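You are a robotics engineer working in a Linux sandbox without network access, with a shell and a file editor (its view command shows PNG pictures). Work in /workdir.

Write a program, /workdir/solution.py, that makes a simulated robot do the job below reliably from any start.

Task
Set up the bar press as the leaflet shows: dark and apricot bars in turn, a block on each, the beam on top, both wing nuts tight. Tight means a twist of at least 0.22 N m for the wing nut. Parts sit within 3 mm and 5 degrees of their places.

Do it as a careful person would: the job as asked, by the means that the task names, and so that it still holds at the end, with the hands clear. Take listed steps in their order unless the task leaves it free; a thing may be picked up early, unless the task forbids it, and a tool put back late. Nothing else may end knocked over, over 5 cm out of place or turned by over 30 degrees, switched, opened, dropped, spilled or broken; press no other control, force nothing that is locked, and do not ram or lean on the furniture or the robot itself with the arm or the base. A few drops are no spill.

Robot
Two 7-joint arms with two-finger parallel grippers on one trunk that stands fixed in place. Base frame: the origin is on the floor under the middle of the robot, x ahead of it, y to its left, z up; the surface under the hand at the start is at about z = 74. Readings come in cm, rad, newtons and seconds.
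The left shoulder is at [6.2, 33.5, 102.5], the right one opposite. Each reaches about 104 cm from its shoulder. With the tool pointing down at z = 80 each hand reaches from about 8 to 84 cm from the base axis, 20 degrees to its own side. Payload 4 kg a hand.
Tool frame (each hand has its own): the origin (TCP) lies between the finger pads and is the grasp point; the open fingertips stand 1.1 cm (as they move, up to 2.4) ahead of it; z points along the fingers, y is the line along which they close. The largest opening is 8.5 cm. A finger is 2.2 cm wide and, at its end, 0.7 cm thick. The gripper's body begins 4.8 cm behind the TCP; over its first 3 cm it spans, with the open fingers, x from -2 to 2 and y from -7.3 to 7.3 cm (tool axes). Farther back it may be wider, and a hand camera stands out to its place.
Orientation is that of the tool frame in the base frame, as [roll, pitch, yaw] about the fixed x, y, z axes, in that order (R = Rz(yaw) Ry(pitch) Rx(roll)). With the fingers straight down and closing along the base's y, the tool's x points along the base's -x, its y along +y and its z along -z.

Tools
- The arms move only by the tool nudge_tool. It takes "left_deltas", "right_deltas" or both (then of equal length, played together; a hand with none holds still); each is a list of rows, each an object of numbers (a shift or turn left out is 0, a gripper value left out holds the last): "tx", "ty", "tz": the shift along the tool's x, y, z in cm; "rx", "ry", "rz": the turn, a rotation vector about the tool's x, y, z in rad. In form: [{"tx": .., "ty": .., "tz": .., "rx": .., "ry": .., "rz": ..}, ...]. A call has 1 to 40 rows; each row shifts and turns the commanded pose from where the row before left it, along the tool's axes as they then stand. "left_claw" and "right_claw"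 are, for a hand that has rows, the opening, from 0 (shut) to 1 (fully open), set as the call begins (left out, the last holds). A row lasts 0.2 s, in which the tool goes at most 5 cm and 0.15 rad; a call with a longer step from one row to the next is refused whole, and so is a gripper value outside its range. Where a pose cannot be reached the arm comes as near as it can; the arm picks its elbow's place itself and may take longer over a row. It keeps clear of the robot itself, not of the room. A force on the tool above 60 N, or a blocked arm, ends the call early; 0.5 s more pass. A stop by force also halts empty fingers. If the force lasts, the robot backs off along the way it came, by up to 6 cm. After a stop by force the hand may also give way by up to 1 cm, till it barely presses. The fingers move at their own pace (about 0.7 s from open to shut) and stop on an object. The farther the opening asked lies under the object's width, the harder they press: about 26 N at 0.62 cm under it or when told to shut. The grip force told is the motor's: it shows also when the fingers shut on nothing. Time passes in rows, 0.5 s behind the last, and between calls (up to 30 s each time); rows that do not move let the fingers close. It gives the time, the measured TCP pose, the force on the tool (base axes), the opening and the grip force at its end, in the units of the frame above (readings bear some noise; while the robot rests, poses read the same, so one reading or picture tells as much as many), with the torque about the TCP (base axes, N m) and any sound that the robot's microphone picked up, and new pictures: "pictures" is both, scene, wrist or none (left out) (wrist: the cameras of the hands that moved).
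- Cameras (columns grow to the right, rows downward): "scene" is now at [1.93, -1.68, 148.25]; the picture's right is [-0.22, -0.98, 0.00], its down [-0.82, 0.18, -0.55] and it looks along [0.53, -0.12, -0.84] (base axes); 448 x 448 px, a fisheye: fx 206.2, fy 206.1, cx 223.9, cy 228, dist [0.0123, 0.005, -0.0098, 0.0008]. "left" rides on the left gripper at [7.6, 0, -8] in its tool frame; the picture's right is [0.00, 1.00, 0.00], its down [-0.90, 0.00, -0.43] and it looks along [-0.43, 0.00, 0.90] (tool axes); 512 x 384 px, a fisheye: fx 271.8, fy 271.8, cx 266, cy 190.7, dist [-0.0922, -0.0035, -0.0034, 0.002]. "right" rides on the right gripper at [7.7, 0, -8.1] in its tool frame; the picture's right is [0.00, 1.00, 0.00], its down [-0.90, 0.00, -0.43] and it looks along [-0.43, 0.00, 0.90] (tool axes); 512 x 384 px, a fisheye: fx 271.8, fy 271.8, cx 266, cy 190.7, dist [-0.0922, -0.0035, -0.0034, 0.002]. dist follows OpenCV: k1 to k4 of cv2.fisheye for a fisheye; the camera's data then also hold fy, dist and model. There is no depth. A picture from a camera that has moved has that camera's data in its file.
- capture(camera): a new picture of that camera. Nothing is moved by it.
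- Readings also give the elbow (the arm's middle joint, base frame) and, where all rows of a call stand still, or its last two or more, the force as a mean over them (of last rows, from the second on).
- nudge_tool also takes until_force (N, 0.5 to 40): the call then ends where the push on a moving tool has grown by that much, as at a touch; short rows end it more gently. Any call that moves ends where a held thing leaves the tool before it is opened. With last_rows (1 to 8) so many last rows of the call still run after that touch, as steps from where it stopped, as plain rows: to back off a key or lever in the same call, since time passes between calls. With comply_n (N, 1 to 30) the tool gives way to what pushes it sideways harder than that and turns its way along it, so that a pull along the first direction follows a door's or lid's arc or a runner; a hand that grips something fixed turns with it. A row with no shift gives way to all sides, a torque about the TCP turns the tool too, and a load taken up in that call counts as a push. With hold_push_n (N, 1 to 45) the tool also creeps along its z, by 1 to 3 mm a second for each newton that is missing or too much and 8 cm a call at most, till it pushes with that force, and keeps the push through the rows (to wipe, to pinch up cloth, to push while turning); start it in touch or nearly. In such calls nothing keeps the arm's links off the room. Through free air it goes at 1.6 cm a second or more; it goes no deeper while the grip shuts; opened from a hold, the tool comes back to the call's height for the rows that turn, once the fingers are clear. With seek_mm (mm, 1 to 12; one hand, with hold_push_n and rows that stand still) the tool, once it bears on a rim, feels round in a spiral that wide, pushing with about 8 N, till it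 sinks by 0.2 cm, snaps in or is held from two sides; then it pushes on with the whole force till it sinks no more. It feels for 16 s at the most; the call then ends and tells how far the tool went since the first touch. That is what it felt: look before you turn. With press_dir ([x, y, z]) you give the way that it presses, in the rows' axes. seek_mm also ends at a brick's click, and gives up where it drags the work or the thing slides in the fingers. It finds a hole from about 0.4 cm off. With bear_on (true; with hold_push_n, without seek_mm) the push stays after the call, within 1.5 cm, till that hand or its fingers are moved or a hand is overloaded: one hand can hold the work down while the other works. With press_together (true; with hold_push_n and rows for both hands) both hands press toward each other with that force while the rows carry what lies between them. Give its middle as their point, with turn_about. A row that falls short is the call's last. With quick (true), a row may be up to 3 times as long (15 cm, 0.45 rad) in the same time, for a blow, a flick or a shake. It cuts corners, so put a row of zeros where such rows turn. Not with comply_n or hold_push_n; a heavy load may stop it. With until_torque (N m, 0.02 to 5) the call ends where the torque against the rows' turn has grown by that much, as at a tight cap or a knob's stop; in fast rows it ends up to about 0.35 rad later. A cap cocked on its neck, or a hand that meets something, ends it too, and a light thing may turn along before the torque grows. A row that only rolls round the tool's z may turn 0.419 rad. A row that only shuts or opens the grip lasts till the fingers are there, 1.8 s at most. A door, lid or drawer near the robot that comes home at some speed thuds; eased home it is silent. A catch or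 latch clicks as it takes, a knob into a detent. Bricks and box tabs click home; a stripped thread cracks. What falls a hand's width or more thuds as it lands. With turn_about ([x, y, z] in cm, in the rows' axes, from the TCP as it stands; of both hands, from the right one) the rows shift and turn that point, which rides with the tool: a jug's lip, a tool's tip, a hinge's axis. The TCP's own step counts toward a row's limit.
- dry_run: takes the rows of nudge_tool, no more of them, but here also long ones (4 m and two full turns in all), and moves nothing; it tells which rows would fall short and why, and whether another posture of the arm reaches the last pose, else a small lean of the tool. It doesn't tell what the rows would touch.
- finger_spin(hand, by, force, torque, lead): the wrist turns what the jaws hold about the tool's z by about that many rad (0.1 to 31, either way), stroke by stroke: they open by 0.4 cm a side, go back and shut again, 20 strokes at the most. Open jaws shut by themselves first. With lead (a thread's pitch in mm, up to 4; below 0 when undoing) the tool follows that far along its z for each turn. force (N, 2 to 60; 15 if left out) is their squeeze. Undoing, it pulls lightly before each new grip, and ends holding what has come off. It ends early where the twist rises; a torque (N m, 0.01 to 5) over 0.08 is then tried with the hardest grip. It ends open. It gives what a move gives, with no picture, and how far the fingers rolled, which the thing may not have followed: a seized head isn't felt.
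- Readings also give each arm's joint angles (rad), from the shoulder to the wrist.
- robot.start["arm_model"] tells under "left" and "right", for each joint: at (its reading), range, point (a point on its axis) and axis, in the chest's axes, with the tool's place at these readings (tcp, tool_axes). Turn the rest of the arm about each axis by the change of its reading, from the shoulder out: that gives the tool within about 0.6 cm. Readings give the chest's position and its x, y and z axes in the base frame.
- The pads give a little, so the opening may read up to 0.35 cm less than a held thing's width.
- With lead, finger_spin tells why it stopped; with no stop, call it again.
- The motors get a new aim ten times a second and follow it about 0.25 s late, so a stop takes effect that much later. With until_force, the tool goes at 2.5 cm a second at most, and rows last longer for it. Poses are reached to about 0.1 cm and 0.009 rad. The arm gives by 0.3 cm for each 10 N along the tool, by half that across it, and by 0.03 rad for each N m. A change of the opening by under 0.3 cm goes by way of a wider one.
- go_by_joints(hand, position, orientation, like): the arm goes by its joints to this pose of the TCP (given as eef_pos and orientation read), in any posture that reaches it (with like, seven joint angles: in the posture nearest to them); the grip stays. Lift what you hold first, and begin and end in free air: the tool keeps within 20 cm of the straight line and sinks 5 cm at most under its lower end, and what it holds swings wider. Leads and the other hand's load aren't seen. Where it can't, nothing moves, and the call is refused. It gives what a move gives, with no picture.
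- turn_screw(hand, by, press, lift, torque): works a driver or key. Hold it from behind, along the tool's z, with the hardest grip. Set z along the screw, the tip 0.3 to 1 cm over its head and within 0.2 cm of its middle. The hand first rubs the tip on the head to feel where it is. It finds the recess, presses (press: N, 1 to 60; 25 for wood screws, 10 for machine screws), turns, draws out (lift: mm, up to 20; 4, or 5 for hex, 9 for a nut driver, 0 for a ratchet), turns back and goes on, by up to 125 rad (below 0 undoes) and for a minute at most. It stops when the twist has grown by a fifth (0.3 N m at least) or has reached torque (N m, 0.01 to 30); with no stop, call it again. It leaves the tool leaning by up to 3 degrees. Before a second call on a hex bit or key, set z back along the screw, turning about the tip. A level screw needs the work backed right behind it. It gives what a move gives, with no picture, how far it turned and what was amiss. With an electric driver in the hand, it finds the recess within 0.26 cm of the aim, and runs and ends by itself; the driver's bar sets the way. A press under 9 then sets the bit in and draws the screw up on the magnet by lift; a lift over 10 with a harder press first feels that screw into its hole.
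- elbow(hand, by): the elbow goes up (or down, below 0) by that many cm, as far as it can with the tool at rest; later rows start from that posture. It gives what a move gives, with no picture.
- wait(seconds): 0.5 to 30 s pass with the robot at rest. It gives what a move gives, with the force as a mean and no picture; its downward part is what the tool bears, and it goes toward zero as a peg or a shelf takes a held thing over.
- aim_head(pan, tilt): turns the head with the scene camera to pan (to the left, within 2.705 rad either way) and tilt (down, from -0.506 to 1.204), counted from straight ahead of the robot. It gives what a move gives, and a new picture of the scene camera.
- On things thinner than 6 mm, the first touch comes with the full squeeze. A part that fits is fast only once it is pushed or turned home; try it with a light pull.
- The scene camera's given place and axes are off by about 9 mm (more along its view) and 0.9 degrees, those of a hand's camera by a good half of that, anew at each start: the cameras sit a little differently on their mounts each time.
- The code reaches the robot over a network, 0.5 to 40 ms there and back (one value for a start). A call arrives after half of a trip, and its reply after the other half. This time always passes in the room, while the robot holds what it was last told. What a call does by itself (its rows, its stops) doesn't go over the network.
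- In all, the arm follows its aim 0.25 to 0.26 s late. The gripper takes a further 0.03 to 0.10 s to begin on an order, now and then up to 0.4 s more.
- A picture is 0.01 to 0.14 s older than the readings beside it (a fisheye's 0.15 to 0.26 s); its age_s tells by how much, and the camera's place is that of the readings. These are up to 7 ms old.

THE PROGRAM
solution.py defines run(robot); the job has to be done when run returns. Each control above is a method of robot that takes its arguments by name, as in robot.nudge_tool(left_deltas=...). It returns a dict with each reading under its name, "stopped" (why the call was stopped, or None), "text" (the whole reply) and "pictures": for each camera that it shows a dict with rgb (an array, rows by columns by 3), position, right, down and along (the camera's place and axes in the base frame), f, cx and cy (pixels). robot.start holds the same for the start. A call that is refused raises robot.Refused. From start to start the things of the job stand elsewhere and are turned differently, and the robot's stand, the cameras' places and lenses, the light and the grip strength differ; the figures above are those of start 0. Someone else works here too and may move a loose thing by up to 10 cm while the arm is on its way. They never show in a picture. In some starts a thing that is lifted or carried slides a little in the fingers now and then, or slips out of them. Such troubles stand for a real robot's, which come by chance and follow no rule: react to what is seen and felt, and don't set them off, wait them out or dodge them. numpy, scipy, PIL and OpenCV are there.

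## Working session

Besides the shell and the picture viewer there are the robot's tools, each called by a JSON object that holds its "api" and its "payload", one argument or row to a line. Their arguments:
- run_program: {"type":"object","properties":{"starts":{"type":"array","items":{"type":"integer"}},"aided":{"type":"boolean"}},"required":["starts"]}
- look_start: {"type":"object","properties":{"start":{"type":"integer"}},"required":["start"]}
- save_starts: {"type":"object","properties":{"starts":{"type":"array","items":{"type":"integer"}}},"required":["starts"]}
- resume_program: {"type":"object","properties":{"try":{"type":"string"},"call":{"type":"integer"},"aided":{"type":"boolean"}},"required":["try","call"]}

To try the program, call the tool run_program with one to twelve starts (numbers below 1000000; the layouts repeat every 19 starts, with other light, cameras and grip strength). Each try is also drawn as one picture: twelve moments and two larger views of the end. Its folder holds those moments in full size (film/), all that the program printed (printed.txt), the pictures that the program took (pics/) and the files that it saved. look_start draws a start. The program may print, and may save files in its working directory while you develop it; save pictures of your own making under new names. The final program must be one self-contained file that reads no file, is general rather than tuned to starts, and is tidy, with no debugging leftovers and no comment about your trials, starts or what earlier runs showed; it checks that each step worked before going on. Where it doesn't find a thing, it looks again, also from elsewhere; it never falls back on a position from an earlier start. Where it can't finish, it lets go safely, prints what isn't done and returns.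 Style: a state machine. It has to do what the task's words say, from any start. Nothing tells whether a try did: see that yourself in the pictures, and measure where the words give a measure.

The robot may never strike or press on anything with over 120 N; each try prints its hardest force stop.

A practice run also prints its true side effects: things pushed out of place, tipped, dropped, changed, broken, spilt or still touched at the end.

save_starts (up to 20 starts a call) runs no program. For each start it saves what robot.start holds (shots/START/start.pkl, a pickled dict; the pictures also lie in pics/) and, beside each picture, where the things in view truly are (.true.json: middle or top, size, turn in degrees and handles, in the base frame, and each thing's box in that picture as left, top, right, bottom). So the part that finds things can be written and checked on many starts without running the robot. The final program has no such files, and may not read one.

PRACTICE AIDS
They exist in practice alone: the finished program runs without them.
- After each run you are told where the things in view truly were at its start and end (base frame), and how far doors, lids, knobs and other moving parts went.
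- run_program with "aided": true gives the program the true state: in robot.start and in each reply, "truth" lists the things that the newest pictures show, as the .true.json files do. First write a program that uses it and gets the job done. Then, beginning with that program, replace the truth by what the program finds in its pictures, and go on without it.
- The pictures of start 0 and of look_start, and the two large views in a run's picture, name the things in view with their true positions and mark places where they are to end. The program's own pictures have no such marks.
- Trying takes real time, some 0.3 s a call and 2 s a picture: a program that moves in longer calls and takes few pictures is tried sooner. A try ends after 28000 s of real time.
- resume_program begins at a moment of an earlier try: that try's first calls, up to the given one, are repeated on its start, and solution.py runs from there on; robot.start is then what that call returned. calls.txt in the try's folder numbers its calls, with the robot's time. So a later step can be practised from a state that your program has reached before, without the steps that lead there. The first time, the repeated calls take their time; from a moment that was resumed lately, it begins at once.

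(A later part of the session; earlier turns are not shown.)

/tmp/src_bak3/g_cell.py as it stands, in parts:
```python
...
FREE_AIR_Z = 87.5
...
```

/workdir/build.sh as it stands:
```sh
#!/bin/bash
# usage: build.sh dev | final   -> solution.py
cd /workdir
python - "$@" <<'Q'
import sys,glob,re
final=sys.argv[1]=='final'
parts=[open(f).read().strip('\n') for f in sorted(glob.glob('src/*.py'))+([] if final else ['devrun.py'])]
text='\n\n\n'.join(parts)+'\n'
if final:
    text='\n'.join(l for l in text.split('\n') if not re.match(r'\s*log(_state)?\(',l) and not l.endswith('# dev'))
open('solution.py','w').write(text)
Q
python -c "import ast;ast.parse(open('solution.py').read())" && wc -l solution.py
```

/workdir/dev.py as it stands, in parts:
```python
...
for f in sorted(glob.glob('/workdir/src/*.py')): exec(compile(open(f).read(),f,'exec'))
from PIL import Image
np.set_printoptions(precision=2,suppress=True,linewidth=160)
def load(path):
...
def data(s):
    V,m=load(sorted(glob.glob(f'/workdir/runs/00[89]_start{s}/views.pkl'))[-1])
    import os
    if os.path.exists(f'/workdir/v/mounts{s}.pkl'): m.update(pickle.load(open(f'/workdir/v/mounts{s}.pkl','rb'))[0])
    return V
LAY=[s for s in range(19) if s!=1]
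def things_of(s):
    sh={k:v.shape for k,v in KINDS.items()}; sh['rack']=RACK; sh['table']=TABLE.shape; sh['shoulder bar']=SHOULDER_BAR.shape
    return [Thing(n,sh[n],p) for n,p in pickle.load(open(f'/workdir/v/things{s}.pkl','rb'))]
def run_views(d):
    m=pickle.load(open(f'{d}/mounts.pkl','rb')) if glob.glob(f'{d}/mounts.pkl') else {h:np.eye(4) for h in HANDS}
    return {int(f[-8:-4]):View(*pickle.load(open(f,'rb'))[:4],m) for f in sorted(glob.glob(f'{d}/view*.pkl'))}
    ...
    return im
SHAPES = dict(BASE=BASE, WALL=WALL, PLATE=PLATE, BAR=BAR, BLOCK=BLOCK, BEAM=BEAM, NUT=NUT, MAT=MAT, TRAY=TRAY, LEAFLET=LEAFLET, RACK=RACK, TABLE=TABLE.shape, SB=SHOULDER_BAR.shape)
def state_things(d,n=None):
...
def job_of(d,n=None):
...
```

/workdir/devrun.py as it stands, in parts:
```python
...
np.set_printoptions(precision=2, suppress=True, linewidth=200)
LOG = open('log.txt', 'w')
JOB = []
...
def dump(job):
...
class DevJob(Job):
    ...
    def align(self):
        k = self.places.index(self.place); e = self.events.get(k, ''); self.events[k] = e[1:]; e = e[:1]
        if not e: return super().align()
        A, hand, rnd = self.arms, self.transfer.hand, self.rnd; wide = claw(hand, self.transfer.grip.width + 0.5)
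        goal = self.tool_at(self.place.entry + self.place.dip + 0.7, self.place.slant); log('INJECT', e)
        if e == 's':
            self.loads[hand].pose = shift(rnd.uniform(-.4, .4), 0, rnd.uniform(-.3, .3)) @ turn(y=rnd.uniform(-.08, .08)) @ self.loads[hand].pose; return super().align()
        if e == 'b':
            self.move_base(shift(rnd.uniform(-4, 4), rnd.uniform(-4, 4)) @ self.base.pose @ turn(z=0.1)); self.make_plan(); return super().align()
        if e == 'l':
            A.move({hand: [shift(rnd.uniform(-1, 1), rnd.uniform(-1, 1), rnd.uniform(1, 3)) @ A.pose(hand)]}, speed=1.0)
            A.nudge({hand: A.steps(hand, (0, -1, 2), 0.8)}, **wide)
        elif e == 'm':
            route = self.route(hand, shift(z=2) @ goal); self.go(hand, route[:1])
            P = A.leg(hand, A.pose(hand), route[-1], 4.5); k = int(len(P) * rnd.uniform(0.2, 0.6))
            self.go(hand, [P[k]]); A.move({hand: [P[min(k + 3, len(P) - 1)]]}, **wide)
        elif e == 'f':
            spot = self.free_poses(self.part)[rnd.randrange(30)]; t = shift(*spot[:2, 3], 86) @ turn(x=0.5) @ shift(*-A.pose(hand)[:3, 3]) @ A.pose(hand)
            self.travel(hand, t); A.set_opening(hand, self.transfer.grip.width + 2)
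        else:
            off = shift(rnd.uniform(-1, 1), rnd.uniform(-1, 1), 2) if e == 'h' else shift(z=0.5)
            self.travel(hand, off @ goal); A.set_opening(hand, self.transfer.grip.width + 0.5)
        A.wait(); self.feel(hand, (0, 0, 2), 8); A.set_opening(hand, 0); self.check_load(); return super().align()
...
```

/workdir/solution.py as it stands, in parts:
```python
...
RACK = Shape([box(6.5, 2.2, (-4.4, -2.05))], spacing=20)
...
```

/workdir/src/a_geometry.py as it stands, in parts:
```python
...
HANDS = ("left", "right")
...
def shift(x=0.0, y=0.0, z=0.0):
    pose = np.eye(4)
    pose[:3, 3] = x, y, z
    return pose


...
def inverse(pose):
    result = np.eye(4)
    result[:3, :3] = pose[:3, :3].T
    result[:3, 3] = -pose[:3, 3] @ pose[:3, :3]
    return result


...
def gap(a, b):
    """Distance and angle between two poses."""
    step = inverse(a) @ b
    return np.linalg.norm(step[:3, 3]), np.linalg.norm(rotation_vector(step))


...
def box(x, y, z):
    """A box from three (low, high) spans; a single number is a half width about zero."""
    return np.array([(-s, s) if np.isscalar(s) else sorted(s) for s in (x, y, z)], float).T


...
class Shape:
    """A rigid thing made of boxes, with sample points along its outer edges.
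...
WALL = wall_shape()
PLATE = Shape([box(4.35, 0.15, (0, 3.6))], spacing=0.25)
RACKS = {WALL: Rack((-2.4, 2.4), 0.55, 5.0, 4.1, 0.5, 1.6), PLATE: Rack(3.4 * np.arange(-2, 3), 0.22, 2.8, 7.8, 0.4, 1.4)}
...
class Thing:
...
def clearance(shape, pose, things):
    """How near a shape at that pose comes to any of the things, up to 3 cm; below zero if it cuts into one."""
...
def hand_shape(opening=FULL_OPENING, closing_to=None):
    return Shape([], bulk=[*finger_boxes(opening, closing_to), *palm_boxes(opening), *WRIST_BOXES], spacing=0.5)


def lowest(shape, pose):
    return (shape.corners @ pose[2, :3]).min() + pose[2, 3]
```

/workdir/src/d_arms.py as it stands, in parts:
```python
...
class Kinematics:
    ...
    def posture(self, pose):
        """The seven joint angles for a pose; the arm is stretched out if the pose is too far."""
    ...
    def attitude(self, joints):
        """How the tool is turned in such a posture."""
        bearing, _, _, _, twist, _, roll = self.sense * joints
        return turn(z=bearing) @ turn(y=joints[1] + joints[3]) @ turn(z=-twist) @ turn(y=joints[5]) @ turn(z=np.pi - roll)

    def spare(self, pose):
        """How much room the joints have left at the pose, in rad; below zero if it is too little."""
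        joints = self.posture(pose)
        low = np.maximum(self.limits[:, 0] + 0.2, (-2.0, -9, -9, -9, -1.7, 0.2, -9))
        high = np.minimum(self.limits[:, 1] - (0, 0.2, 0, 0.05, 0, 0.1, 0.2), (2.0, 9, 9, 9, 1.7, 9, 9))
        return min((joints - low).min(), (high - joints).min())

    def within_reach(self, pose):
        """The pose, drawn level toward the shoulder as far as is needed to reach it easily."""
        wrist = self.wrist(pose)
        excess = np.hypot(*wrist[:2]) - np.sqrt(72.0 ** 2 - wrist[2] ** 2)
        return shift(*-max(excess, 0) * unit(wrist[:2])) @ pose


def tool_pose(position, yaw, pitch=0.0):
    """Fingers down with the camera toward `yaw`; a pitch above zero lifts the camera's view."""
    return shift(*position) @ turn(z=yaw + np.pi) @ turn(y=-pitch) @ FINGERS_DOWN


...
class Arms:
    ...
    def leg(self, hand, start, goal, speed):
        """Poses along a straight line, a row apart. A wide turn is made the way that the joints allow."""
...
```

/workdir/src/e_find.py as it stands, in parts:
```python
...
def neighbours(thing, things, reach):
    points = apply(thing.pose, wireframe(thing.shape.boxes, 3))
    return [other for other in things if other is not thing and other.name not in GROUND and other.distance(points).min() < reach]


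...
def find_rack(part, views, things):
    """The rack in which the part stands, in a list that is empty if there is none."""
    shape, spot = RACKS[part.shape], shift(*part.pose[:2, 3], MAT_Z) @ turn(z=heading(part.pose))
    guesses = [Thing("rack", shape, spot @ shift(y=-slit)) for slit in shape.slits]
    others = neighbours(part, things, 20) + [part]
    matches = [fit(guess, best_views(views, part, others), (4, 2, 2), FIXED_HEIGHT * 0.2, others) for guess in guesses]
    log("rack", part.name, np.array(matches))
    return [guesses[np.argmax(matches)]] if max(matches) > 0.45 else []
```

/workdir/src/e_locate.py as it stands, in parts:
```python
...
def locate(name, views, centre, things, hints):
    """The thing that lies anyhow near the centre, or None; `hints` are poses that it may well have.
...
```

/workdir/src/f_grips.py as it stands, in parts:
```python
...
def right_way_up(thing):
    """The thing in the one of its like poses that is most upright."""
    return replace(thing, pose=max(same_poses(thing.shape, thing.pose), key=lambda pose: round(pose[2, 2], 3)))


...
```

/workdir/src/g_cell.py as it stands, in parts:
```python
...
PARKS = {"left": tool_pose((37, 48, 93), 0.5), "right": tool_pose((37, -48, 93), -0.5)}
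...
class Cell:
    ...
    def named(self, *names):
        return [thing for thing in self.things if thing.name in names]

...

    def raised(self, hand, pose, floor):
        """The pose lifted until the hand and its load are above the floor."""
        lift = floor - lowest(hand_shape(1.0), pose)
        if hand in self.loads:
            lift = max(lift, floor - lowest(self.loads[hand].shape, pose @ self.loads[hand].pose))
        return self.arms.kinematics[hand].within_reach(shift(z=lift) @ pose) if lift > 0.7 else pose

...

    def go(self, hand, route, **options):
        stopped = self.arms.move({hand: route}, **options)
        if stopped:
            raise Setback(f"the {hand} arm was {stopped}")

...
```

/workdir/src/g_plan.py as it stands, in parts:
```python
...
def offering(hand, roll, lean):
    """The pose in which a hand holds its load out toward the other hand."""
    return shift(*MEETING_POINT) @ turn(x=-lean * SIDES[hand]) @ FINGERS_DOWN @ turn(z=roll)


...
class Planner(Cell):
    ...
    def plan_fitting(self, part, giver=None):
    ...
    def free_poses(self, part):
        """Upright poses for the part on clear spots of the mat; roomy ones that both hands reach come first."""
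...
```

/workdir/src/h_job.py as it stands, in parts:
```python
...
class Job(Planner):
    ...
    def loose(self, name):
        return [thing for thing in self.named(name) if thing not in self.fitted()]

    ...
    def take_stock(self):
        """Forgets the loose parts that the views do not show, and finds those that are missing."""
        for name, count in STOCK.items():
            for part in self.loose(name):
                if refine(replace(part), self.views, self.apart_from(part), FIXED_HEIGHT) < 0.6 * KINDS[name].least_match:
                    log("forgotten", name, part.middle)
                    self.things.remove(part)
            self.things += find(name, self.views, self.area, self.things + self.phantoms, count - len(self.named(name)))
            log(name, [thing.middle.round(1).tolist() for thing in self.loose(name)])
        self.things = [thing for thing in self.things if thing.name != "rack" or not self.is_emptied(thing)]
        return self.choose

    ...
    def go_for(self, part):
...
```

```bash
cd /workdir; python - <<'E'
def sub(f,a,b):
    s=open(f).read(); assert s.count(a)==1,(f,a,s.count(a)); open(f,'w').write(s.replace(a,b))
sub('src/h_job.py','''        self.things = [thing for thing in self.things if thing.name != "rack" or not self.is_emptied(thing)]
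''','''        for part in self.loose("wall")[:1] + self.loose("plate")[:1]:
            for rack in find_rack(part, self.views, self.things):
                self.things = [thing for thing in self.things if thing.shape is not rack.shape] + [rack]
''')
sub('src/e_find.py','others = neighbours(part, things, 20) + [part]','others = [thing for thing in neighbours(part, things, 20) if thing.shape is not shape] + [part]')
OLD='RACK=Shape([box(4.9, 2.2, (-4.4, -3.4))], spacing=20)\n'
for f in ('dev.py','devrun.py'):
    s=open(f).read()
    s=s.replace("RACK=RACK,","RACK=RACK, WRACK=RACKS[WALL], PRACK=RACKS[PLATE],")
    if f=='dev.py': s=s.replace("from PIL import Image\n","from PIL import Image\n"+OLD)
    else: s=s.replace("LOG = open(",OLD+"LOG = open(").replace("spot = self.free_poses(self.part)[rnd.randrange(30)]","spot = rnd.choice(self.free_poses(self.part)[:30])")
    open(f,'w').write(s)
E
cat t6.py; cat > t15.py <<'E'
exec(open('/workdir/dev.py').read())
for s in LAY:
    V=data(s); T=[t for t in things_of(s) if t.name!='rack']; t0=time.time(); R=[]
    for nm in ('wall','plate'):
        P=[t for t in T if t.name==nm]; r=find_rack(P[0],V,T); R+=r
        print(s,nm,len(P),[(inverse(x.pose)@shift(*np.mean([t.middle for t in P],0)))[:3,3] for x in r],round(time.time()-t0,1))
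    pickle.dump([(t.name if t.name!='rack' else 'rack '+('wall' if t.shape is RACKS[WALL] else 'plate'),t.pose) for t in T+R],open(f'v/things{s}.pkl','wb'))
E
cp -r v /tmp/v_bak; sed -i "s/sh\['rack'\]=RACK;/sh['rack']=RACK; sh['rack wall']=RACKS[WALL]; sh['rack plate']=RACKS[PLATE];/; s/return \[Thing(n,sh\[n\],p) for n,p/return [Thing('rack' if n[:4]=='rack' else n,sh[n],p) for n,p/" dev.py; OMP_NUM_THREADS=1 python t15.py
```

```text
exec(open('/workdir/dev.py').read())
import sys
def log(*a): pass
def job_for(s):
    class R: start=pickle.load(open(f'shots/{s}/start.pkl','rb'))
    job=Job(R); job.things=things_of(s); job.base,=job.named('base'); return job
deg=lambda c:round(np.degrees(np.arccos(np.clip(c,-1,1))))
if __name__=='__main__':
  for s in map(int,sys.argv[1:]):
    job=job_for(s); out=[]; t0=time.time()
    for place in job.places:
        job.place=place; parts=job.loose(place.name)
        plans=[p for p in map(job.plan_fitting,parts) if p]
        if plans:
            p=min(plans,key=lambda p:p.cost); part=p.thing
            if p.cost>0.8: out.append(f'{place.name[0]}:{p.hand[0]}{p.cost:.1f}')
        elif parts:
            job.part=part=parts[0]; t1=time.time(); p=next(filter(None,job.ways(part)),None)
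            out.append(f'[{place.name} {part.middle[:2].round()} {deg(part.pose[2,2])} {time.time()-t1:.0f}s -> '+(f'{p.purpose} {p.hand} w{p.grip.width} {p.goal[:2,3].round()} tilt{deg(abs(p.goal[2,2]))} leans {deg(-(part.pose@p.grip.pose)[2,2])},{deg(-(p.goal@p.grip.pose)[2,2])} c{p.cost:.1f}]' if p else 'NONE]'))
        else: out.append('missing'); part=Thing(place.name,KINDS[place.name].shape,np.eye(4)); job.things.append(part)
        part.pose=job.base.pose@place.seat; place.part=part
    print(s,round(time.time()-t0),' '.join(out),flush=True)
rack wall [0.85 0.23]
0 wall 2 [array([0.01, 0.02, 2.7 ])] 0.4
rack plate [0.26 0.38 0.47 0.75 0.53]
0 plate 5 [array([0. , 0. , 2.2])] 1.3
rack wall [0.8  0.19]
2 wall 2 [array([-0.01,  0.  ,  2.7 ])] 0.4
rack plate [0.22 0.34 0.39 0.65 0.45]
2 plate 5 [array([ 0.05, -0.01,  2.2 ])] 1.2
rack wall [0.84 0.24]
3 wall 2 [array([0.01, 0.01, 2.7 ])] 0.3
rack plate [0.25 0.28 0.38 0.61 0.42]
3 plate 5 [array([ 0.07, -0.  ,  2.2 ])] 1.2
rack wall [0.72 0.16]
4 wall 2 [array([ 0.01, -0.01,  2.7 ])] 0.4
rack plate [0.22 0.32 0.4  0.69 0.43]
4 plate 5 [array([ 0.05, -0.04,  2.2 ])] 1.3
rack wall [0.82 0.28]
5 wall 2 [array([-0. , -0. ,  2.7])] 0.4
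rack plate [0.29 0.37 0.62 0.44 0.38]
5 plate 5 [array([ 0.03, -0.01,  2.2 ])] 1.3
rack wall [0.3  0.78]
6 wall 2 [array([ 0.03, -0.01,  2.7 ])] 0.4
rack plate [0.28 0.46 0.33 0.28 0.21]
6 plate 5 [array([-0.01, -0.04,  2.2 ])] 1.3
rack wall [0.83 0.23]
7 wall 2 [array([-0.  ,  0.01,  2.7 ])] 0.3
rack plate [0.22 0.31 0.43 0.7  0.5 ]
7 plate 5 [array([ 0.02, -0.02,  2.2 ])] 1.1
rack wall [0.38 0.86]
8 wall 2 [array([-0.01, -0.  ,  2.7 ])] 0.4
rack plate [0.38 0.43 0.74 0.52 0.46]
8 plate 5 [array([0.07, 0.  , 2.2 ])] 1.3
rack wall [0.79 0.19]
9 wall 2 [array([0. , 0. , 2.7])] 0.3
rack plate [0.43 0.76 0.54 0.48 0.39]
9 plate 5 [array([-0.04,  0.04,  2.2 ])] 1.2
rack wall [0.28 0.75]
10 wall 2 [array([ 0.01, -0.01,  2.7 ])] 0.3
rack plate [0.2  0.26 0.49 0.29 0.31]
10 plate 4 [array([ 0.09, -0.86,  2.2 ])] 1.3
rack wall [0.28 0.81]
11 wall 2 [array([ 0.03, -0.01,  2.7 ])] 0.4
rack plate [0.31 0.43 0.48 0.8  0.56]
11 plate 5 [array([0.05, 0.04, 2.2 ])] 1.4
rack wall [0.27 0.89]
12 wall 2 [array([0.01, 0.  , 2.7 ])] 0.4
rack plate [0.29 0.3  0.4  0.61 0.41]
12 plate 5 [array([ 0.02, -0.06,  2.2 ])] 1.2
rack wall [0.76 0.13]
13 wall 2 [array([-0.02,  0.01,  2.7 ])] 0.3
rack plate [0.32 0.61 0.41 0.38 0.36]
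13 plate 5 [array([-0.02,  0.02,  2.2 ])] 1.1
rack wall [0.78 0.28]
14 wall 2 [array([-0.01,  0.01,  2.7 ])] 0.4
rack plate [0.26 0.31 0.44 0.65 0.46]
14 plate 5 [array([0.03, 0.01, 2.2 ])] 1.2
rack wall [0.33 0.81]
15 wall 2 [array([-0.06,  0.01,  2.7 ])] 0.4
rack plate [0.2  0.28 0.38 0.64 0.42]
15 plate 5 [array([ 0.04, -0.01,  2.2 ])] 1.3
rack wall [0.29 0.8 ]
16 wall 2 [array([-0.05, -0.  ,  2.7 ])] 0.3
rack plate [0.22 0.29 0.36 0.59 0.37]
16 plate 5 [array([ 0.04, -0.05,  2.2 ])] 1.1
rack wall [0.31 0.82]
17 wall 2 [array([ 0.03, -0.01,  2.7 ])] 0.3
rack plate [0.31 0.37 0.46 0.75 0.44]
17 plate 5 [array([-0.03, -0.02,  2.2 ])] 1.0
rack wall [0.76 0.19]
18 wall 2 [array([-0.06, -0.  ,  2.7 ])] 0.2
rack plate [0.27 0.38 0.43 0.69 0.44]
18 plate 5 [array([-0.  ,  0.03,  2.2 ])] 0.9
```

```bash
cd /workdir; sed -i 's/if max(matches) > 0.45 else \[\]/if max(matches) > 0.35 else []/' src/e_find.py; cat > t12.py <<'E'
exec(open('/workdir/dev.py').read())
job=job_of('runs/030_start21',149); A=job.arms
for hand in HANDS:
    K=A.kinematics[hand]
    for o in [offering(hand,r,l) for r in (0,1,2,3,4,5) for l in (0.8,1.2)]+[tool_pose((60,10,85),y) for y in (0,1,2,-2,-1)]:
        q=K.posture(o); assert gap(K.attitude(q),shift(*-o[:3,3])@o)[1]<1e-6
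        if K.spare(o)<0: continue
        A.reading[f'{hand}_joint angles']=K.posture(PARKS[hand]); t0=time.time()
        P=A.leg(hand,PARKS[hand],o,4.5); t1=time.time()-t0; Q=np.array([K.posture(p) for p in P]); g=np.array([gap(a,b) for a,b in zip([PARKS[hand]]+P,P)])
        print(hand,len(P),g.max(0),'min j2,j6',Q[:,1].min().round(2),Q[:,5].min().round(2),'max step',np.abs(np.diff(Q,axis=0)).max().round(2),'end',np.array(gap(P[-1],o)),'spare',round(min(K.spare(p) for p in P),2),round(t1,3))
E
OMP_NUM_THREADS=1 python t12.py; ls runs/030_start25/state*
```

```text
left 25 [2.1  0.13] min j2,j6 0.19 0.85 max step 0.11 end [0. 0.] spare 0.28 0.011
left 24 [2.2  0.13] min j2,j6 0.24 0.92 max step 0.1 end [0. 0.] spare 0.17 0.019
left 18 [3.02 0.12] min j2,j6 0.19 0.85 max step 0.1 end [0. 0.] spare 0.38 0.016
left 18 [3.02 0.13] min j2,j6 0.24 0.92 max step 0.12 end [0. 0.] spare 0.17 0.012
left 14 [4.03 0.09] min j2,j6 0.19 0.85 max step 0.1 end [0. 0.] spare 0.38 0.01
left 14 [4.03 0.12] min j2,j6 0.24 0.93 max step 0.16 end [0. 0.] spare 0.17 0.009
left 14 [4.03 0.08] min j2,j6 0.19 0.85 max step 0.1 end [0. 0.] spare 0.38 0.011
left 15 [3.72 0.12] min j2,j6 0.24 0.93 max step 0.15 end [0. 0.] spare 0.17 0.01
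left 16 [3.45 0.12] min j2,j6 0.19 0.85 max step 0.11 end [0. 0.] spare 0.38 0.01
left 19 [2.84 0.13] min j2,j6 0.24 0.92 max step 0.13 end [0. 0.] spare 0.17 0.016
left 22 [2.42 0.13] min j2,j6 0.19 0.85 max step 0.13 end [0. 0.] spare 0.38 0.016
left 14 [3.76 0.04] min j2,j6 0.24 0.86 max step 0.11 end [0. 0.] spare 0.48 0.016
left 14 [3.76 0.04] min j2,j6 0.24 0.86 max step 0.14 end [0. 0.] spare 0.48 0.015
left 14 [3.76 0.13] min j2,j6 0.24 0.86 max step 0.23 end [0. 0.] spare 0.45 0.01
left 21 [2.38 0.13] min j2,j6 0.24 0.86 max step 0.11 end [0. 0.] spare 0.48 0.011
left 14 [3.76 0.13] min j2,j6 0.24 0.86 max step 0.11 end [0. 0.] spare 0.48 0.01
right 25 [2.1  0.13] min j2,j6 0.19 0.85 max step 0.11 end [0. 0.] spare 0.28 0.013
right 24 [2.2  0.13] min j2,j6 0.24 0.92 max step 0.1 end [0. 0.] spare 0.16 0.012
right 24 [2.2  0.13] min j2,j6 0.19 0.85 max step 0.13 end [0. 0.] spare 0.15 0.011
right 18 [3.02 0.12] min j2,j6 0.19 0.85 max step 0.12 end [0. 0.] spare 0.38 0.009
right 21 [2.54 0.13] min j2,j6 0.24 0.92 max step 0.13 end [0. 0.] spare 0.16 0.01
right 14 [4.03 0.1 ] min j2,j6 0.19 0.85 max step 0.1 end [0. 0.] spare 0.38 0.009
right 16 [3.45 0.12] min j2,j6 0.24 0.93 max step 0.14 end [0. 0.] spare 0.16 0.009
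right 14 [4.03 0.08] min j2,j6 0.19 0.85 max step 0.1 end [0. 0.] spare 0.38 0.01
right 14 [4.03 0.12] min j2,j6 0.24 0.93 max step 0.16 end [0. 0.] spare 0.16 0.011
right 16 [3.45 0.12] min j2,j6 0.19 0.85 max step 0.09 end [0. 0.] spare 0.38 0.011
right 16 [3.45 0.13] min j2,j6 0.24 0.93 max step 0.14 end [0. 0.] spare 0.16 0.01
right 17 [4.19 0.03] min j2,j6 0.24 0.86 max step 0.2 end [0. 0.] spare 0.36 0.01
right 17 [4.19 0.1 ] min j2,j6 0.24 0.86 max step 0.2 end [0. 0.] spare 0.36 0.013
right 21 [3.31 0.13] min j2,j6 0.24 0.86 max step 0.17 end [0. 0.] spare 0.36 0.01
right 17 [4.19 0.1 ] min j2,j6 0.24 0.86 max step 0.22 end [0. 0.] spare 0.18 0.009
right 17 [4.19 0.03] min j2,j6 0.24 0.86 max step 0.2 end [0. 0.] spare 0.36 0.009
runs/030_start25/state0039.pkl
runs/030_start25/state0065.pkl
runs/030_start25/state0102.pkl
runs/030_start25/state0122.pkl
runs/030_start25/state0149.pkl
runs/030_start25/state0196.pkl
runs/030_start25/state0206.pkl
runs/030_start25/state0227.pkl
runs/030_start25/state0248.pkl
runs/030_start25/state0289.pkl
runs/030_start25/state0299.pkl
runs/030_start25/state0320.pkl
runs/030_start25/state0341.pkl
runs/030_start25/state0382.pkl
runs/030_start25/state0392.pkl
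runs/030_start25/state0413.pkl
runs/030_start25/state0434.pkl
```

```bash
cd /workdir; python - <<'E'
def sub(f,a,b):
    s=open(f).read(); assert s.count(a)==1,(f,a,s.count(a)); open(f,'w').write(s.replace(a,b))
f='src/g_cell.py'
s=open(f).read(); i=s.index('    def raised(self'); j=s.index('    def go(self')
s=s[:i]+'''    def underside(self, hand, pose):
        """How low the hand and its load reach at that pose."""
        load = self.loads.get(hand)
        return min(lowest(hand_shape(1.0), pose), lowest(load.shape, pose @ load.pose) if load else np.inf)

    def raised(self, hand, pose, floor):
        """The pose lifted until the hand and its load are above the floor."""
        lift = floor - self.underside(hand, pose)
        return self.arms.kinematics[hand].within_reach(shift(z=lift) @ pose) if lift > 0.7 else pose

    def route(self, hand, goal):
        """Up and across to the goal or a pose over it; higher if the leaflet is in the way or the load swings low."""
        start = self.arms.pose(hand)
        for floor in FREE_AIR_Z + np.array([0, 3, 7, 14]):
            up, over = self.raised(hand, start, floor), self.raised(hand, goal, floor)
            if all(self.underside(hand, pose) > FREE_AIR_Z - 0.8 and clearance(hand_shape(), pose, self.named("leaflet")) > 1
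                   for pose in self.arms.leg(hand, up, over, 4.5)[::2]):
                break
        return [over] if up is start else [up, over]

'''+s[j:]
open(f,'w').write(s)
E
cat > t16.py <<'E'
exec(open('/workdir/dev.py').read())
d='runs/030_start25'; job=job_of(d,122); V=run_views(d); first=job_of(d,39)
job.things=[t for t in job.things if t.name!='rack' and t is not job.part]; S=[V[k] for k in V if k<=39]
for nm in ('wall','plate'): job.things+=find_rack(first.named(nm)[0],S,[t for t in first.things if t.name!='rack'])
job.views=[V[k] for k in V if 122<k<=146]; c=np.array([55.96,27.45,78]); t0=time.time()
part=locate('wall',job.views,c,job.things,[]); print(time.time()-t0)
job.loads={}; job.go_for(right_way_up(part)); print(time.time()-t0); print(job.part.pose); T=job.transfer; print(T.goal@T.grip.pose, T.grip.on(job.part))
on=job.plan_fitting(right_way_up(replace(part,pose=T.goal)),Thing(T.hand,T.grip.hand(0.5),T.goal@T.grip.pose)); print(on.grip.pose,on.cost,on.grip.on(right_way_up(replace(part,pose=T.goal))))
E
OMP_NUM_THREADS=1 python t16.py
```

```text
rack wall [0.29 0.79]
rack plate [0.34 0.61 0.35 0.4  0.25]
  locate wall 0 [(9, 1.85, 0.92, 3.12, [54.1, 27.5, 77.5]), (7, 1.85, 0.92, 3.11, [54.1, 27.5, 77.5]), (4, 1.85, 0.91, 3.11, [54.1, 27.5, 77.5])]
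28.63866353034973
  slots [2.8, -4.1]
  plan hand over left 4.4 3.8106638741564396 at [54.1  27.46 77.53] tilt 89.69830674175198 grip [-4.    1.92  2.2 ] [ 0. -1.  0.]
34.66041874885559
[[-0.01  0.01 -1.   56.3 ]
 [-1.    0.    0.01 27.43]
 [ 0.    1.    0.01 77.52]
 [ 0.    0.    0.    1.  ]]
[[ 1.    0.    0.   42.  ]
 [ 0.   -0.7  -0.72  0.  ]
 [-0.    0.72 -0.7  96.  ]
 [ 0.    0.    0.    1.  ]] [[-0.01 -1.   -0.01 54.16]
 [-1.    0.01 -0.   31.46]
 [ 0.    0.01 -1.   79.45]
 [ 0.    0.    0.    1.  ]]
[[ 1.   -0.   -0.    0.  ]
 [-0.   -1.    0.   -0.  ]
 [-0.    0.   -1.    5.02]
 [ 0.    0.    0.    1.  ]] 1.365301084875125 [[ 1.    0.   -0.   46.  ]
 [ 0.   -0.72  0.7  -3.35]
 [-0.   -0.7  -0.72 96.68]
 [ 0.    0.    0.    1.  ]]
```

```bash
cd /workdir; echo '{"44": "0f 1 2f 3m", "32": "0 1 2 3 4 5 6 7h 8m 9a 10f 11h 12f"}' > scen.json; ./build.sh dev
```

```text
2094 solution.py
```

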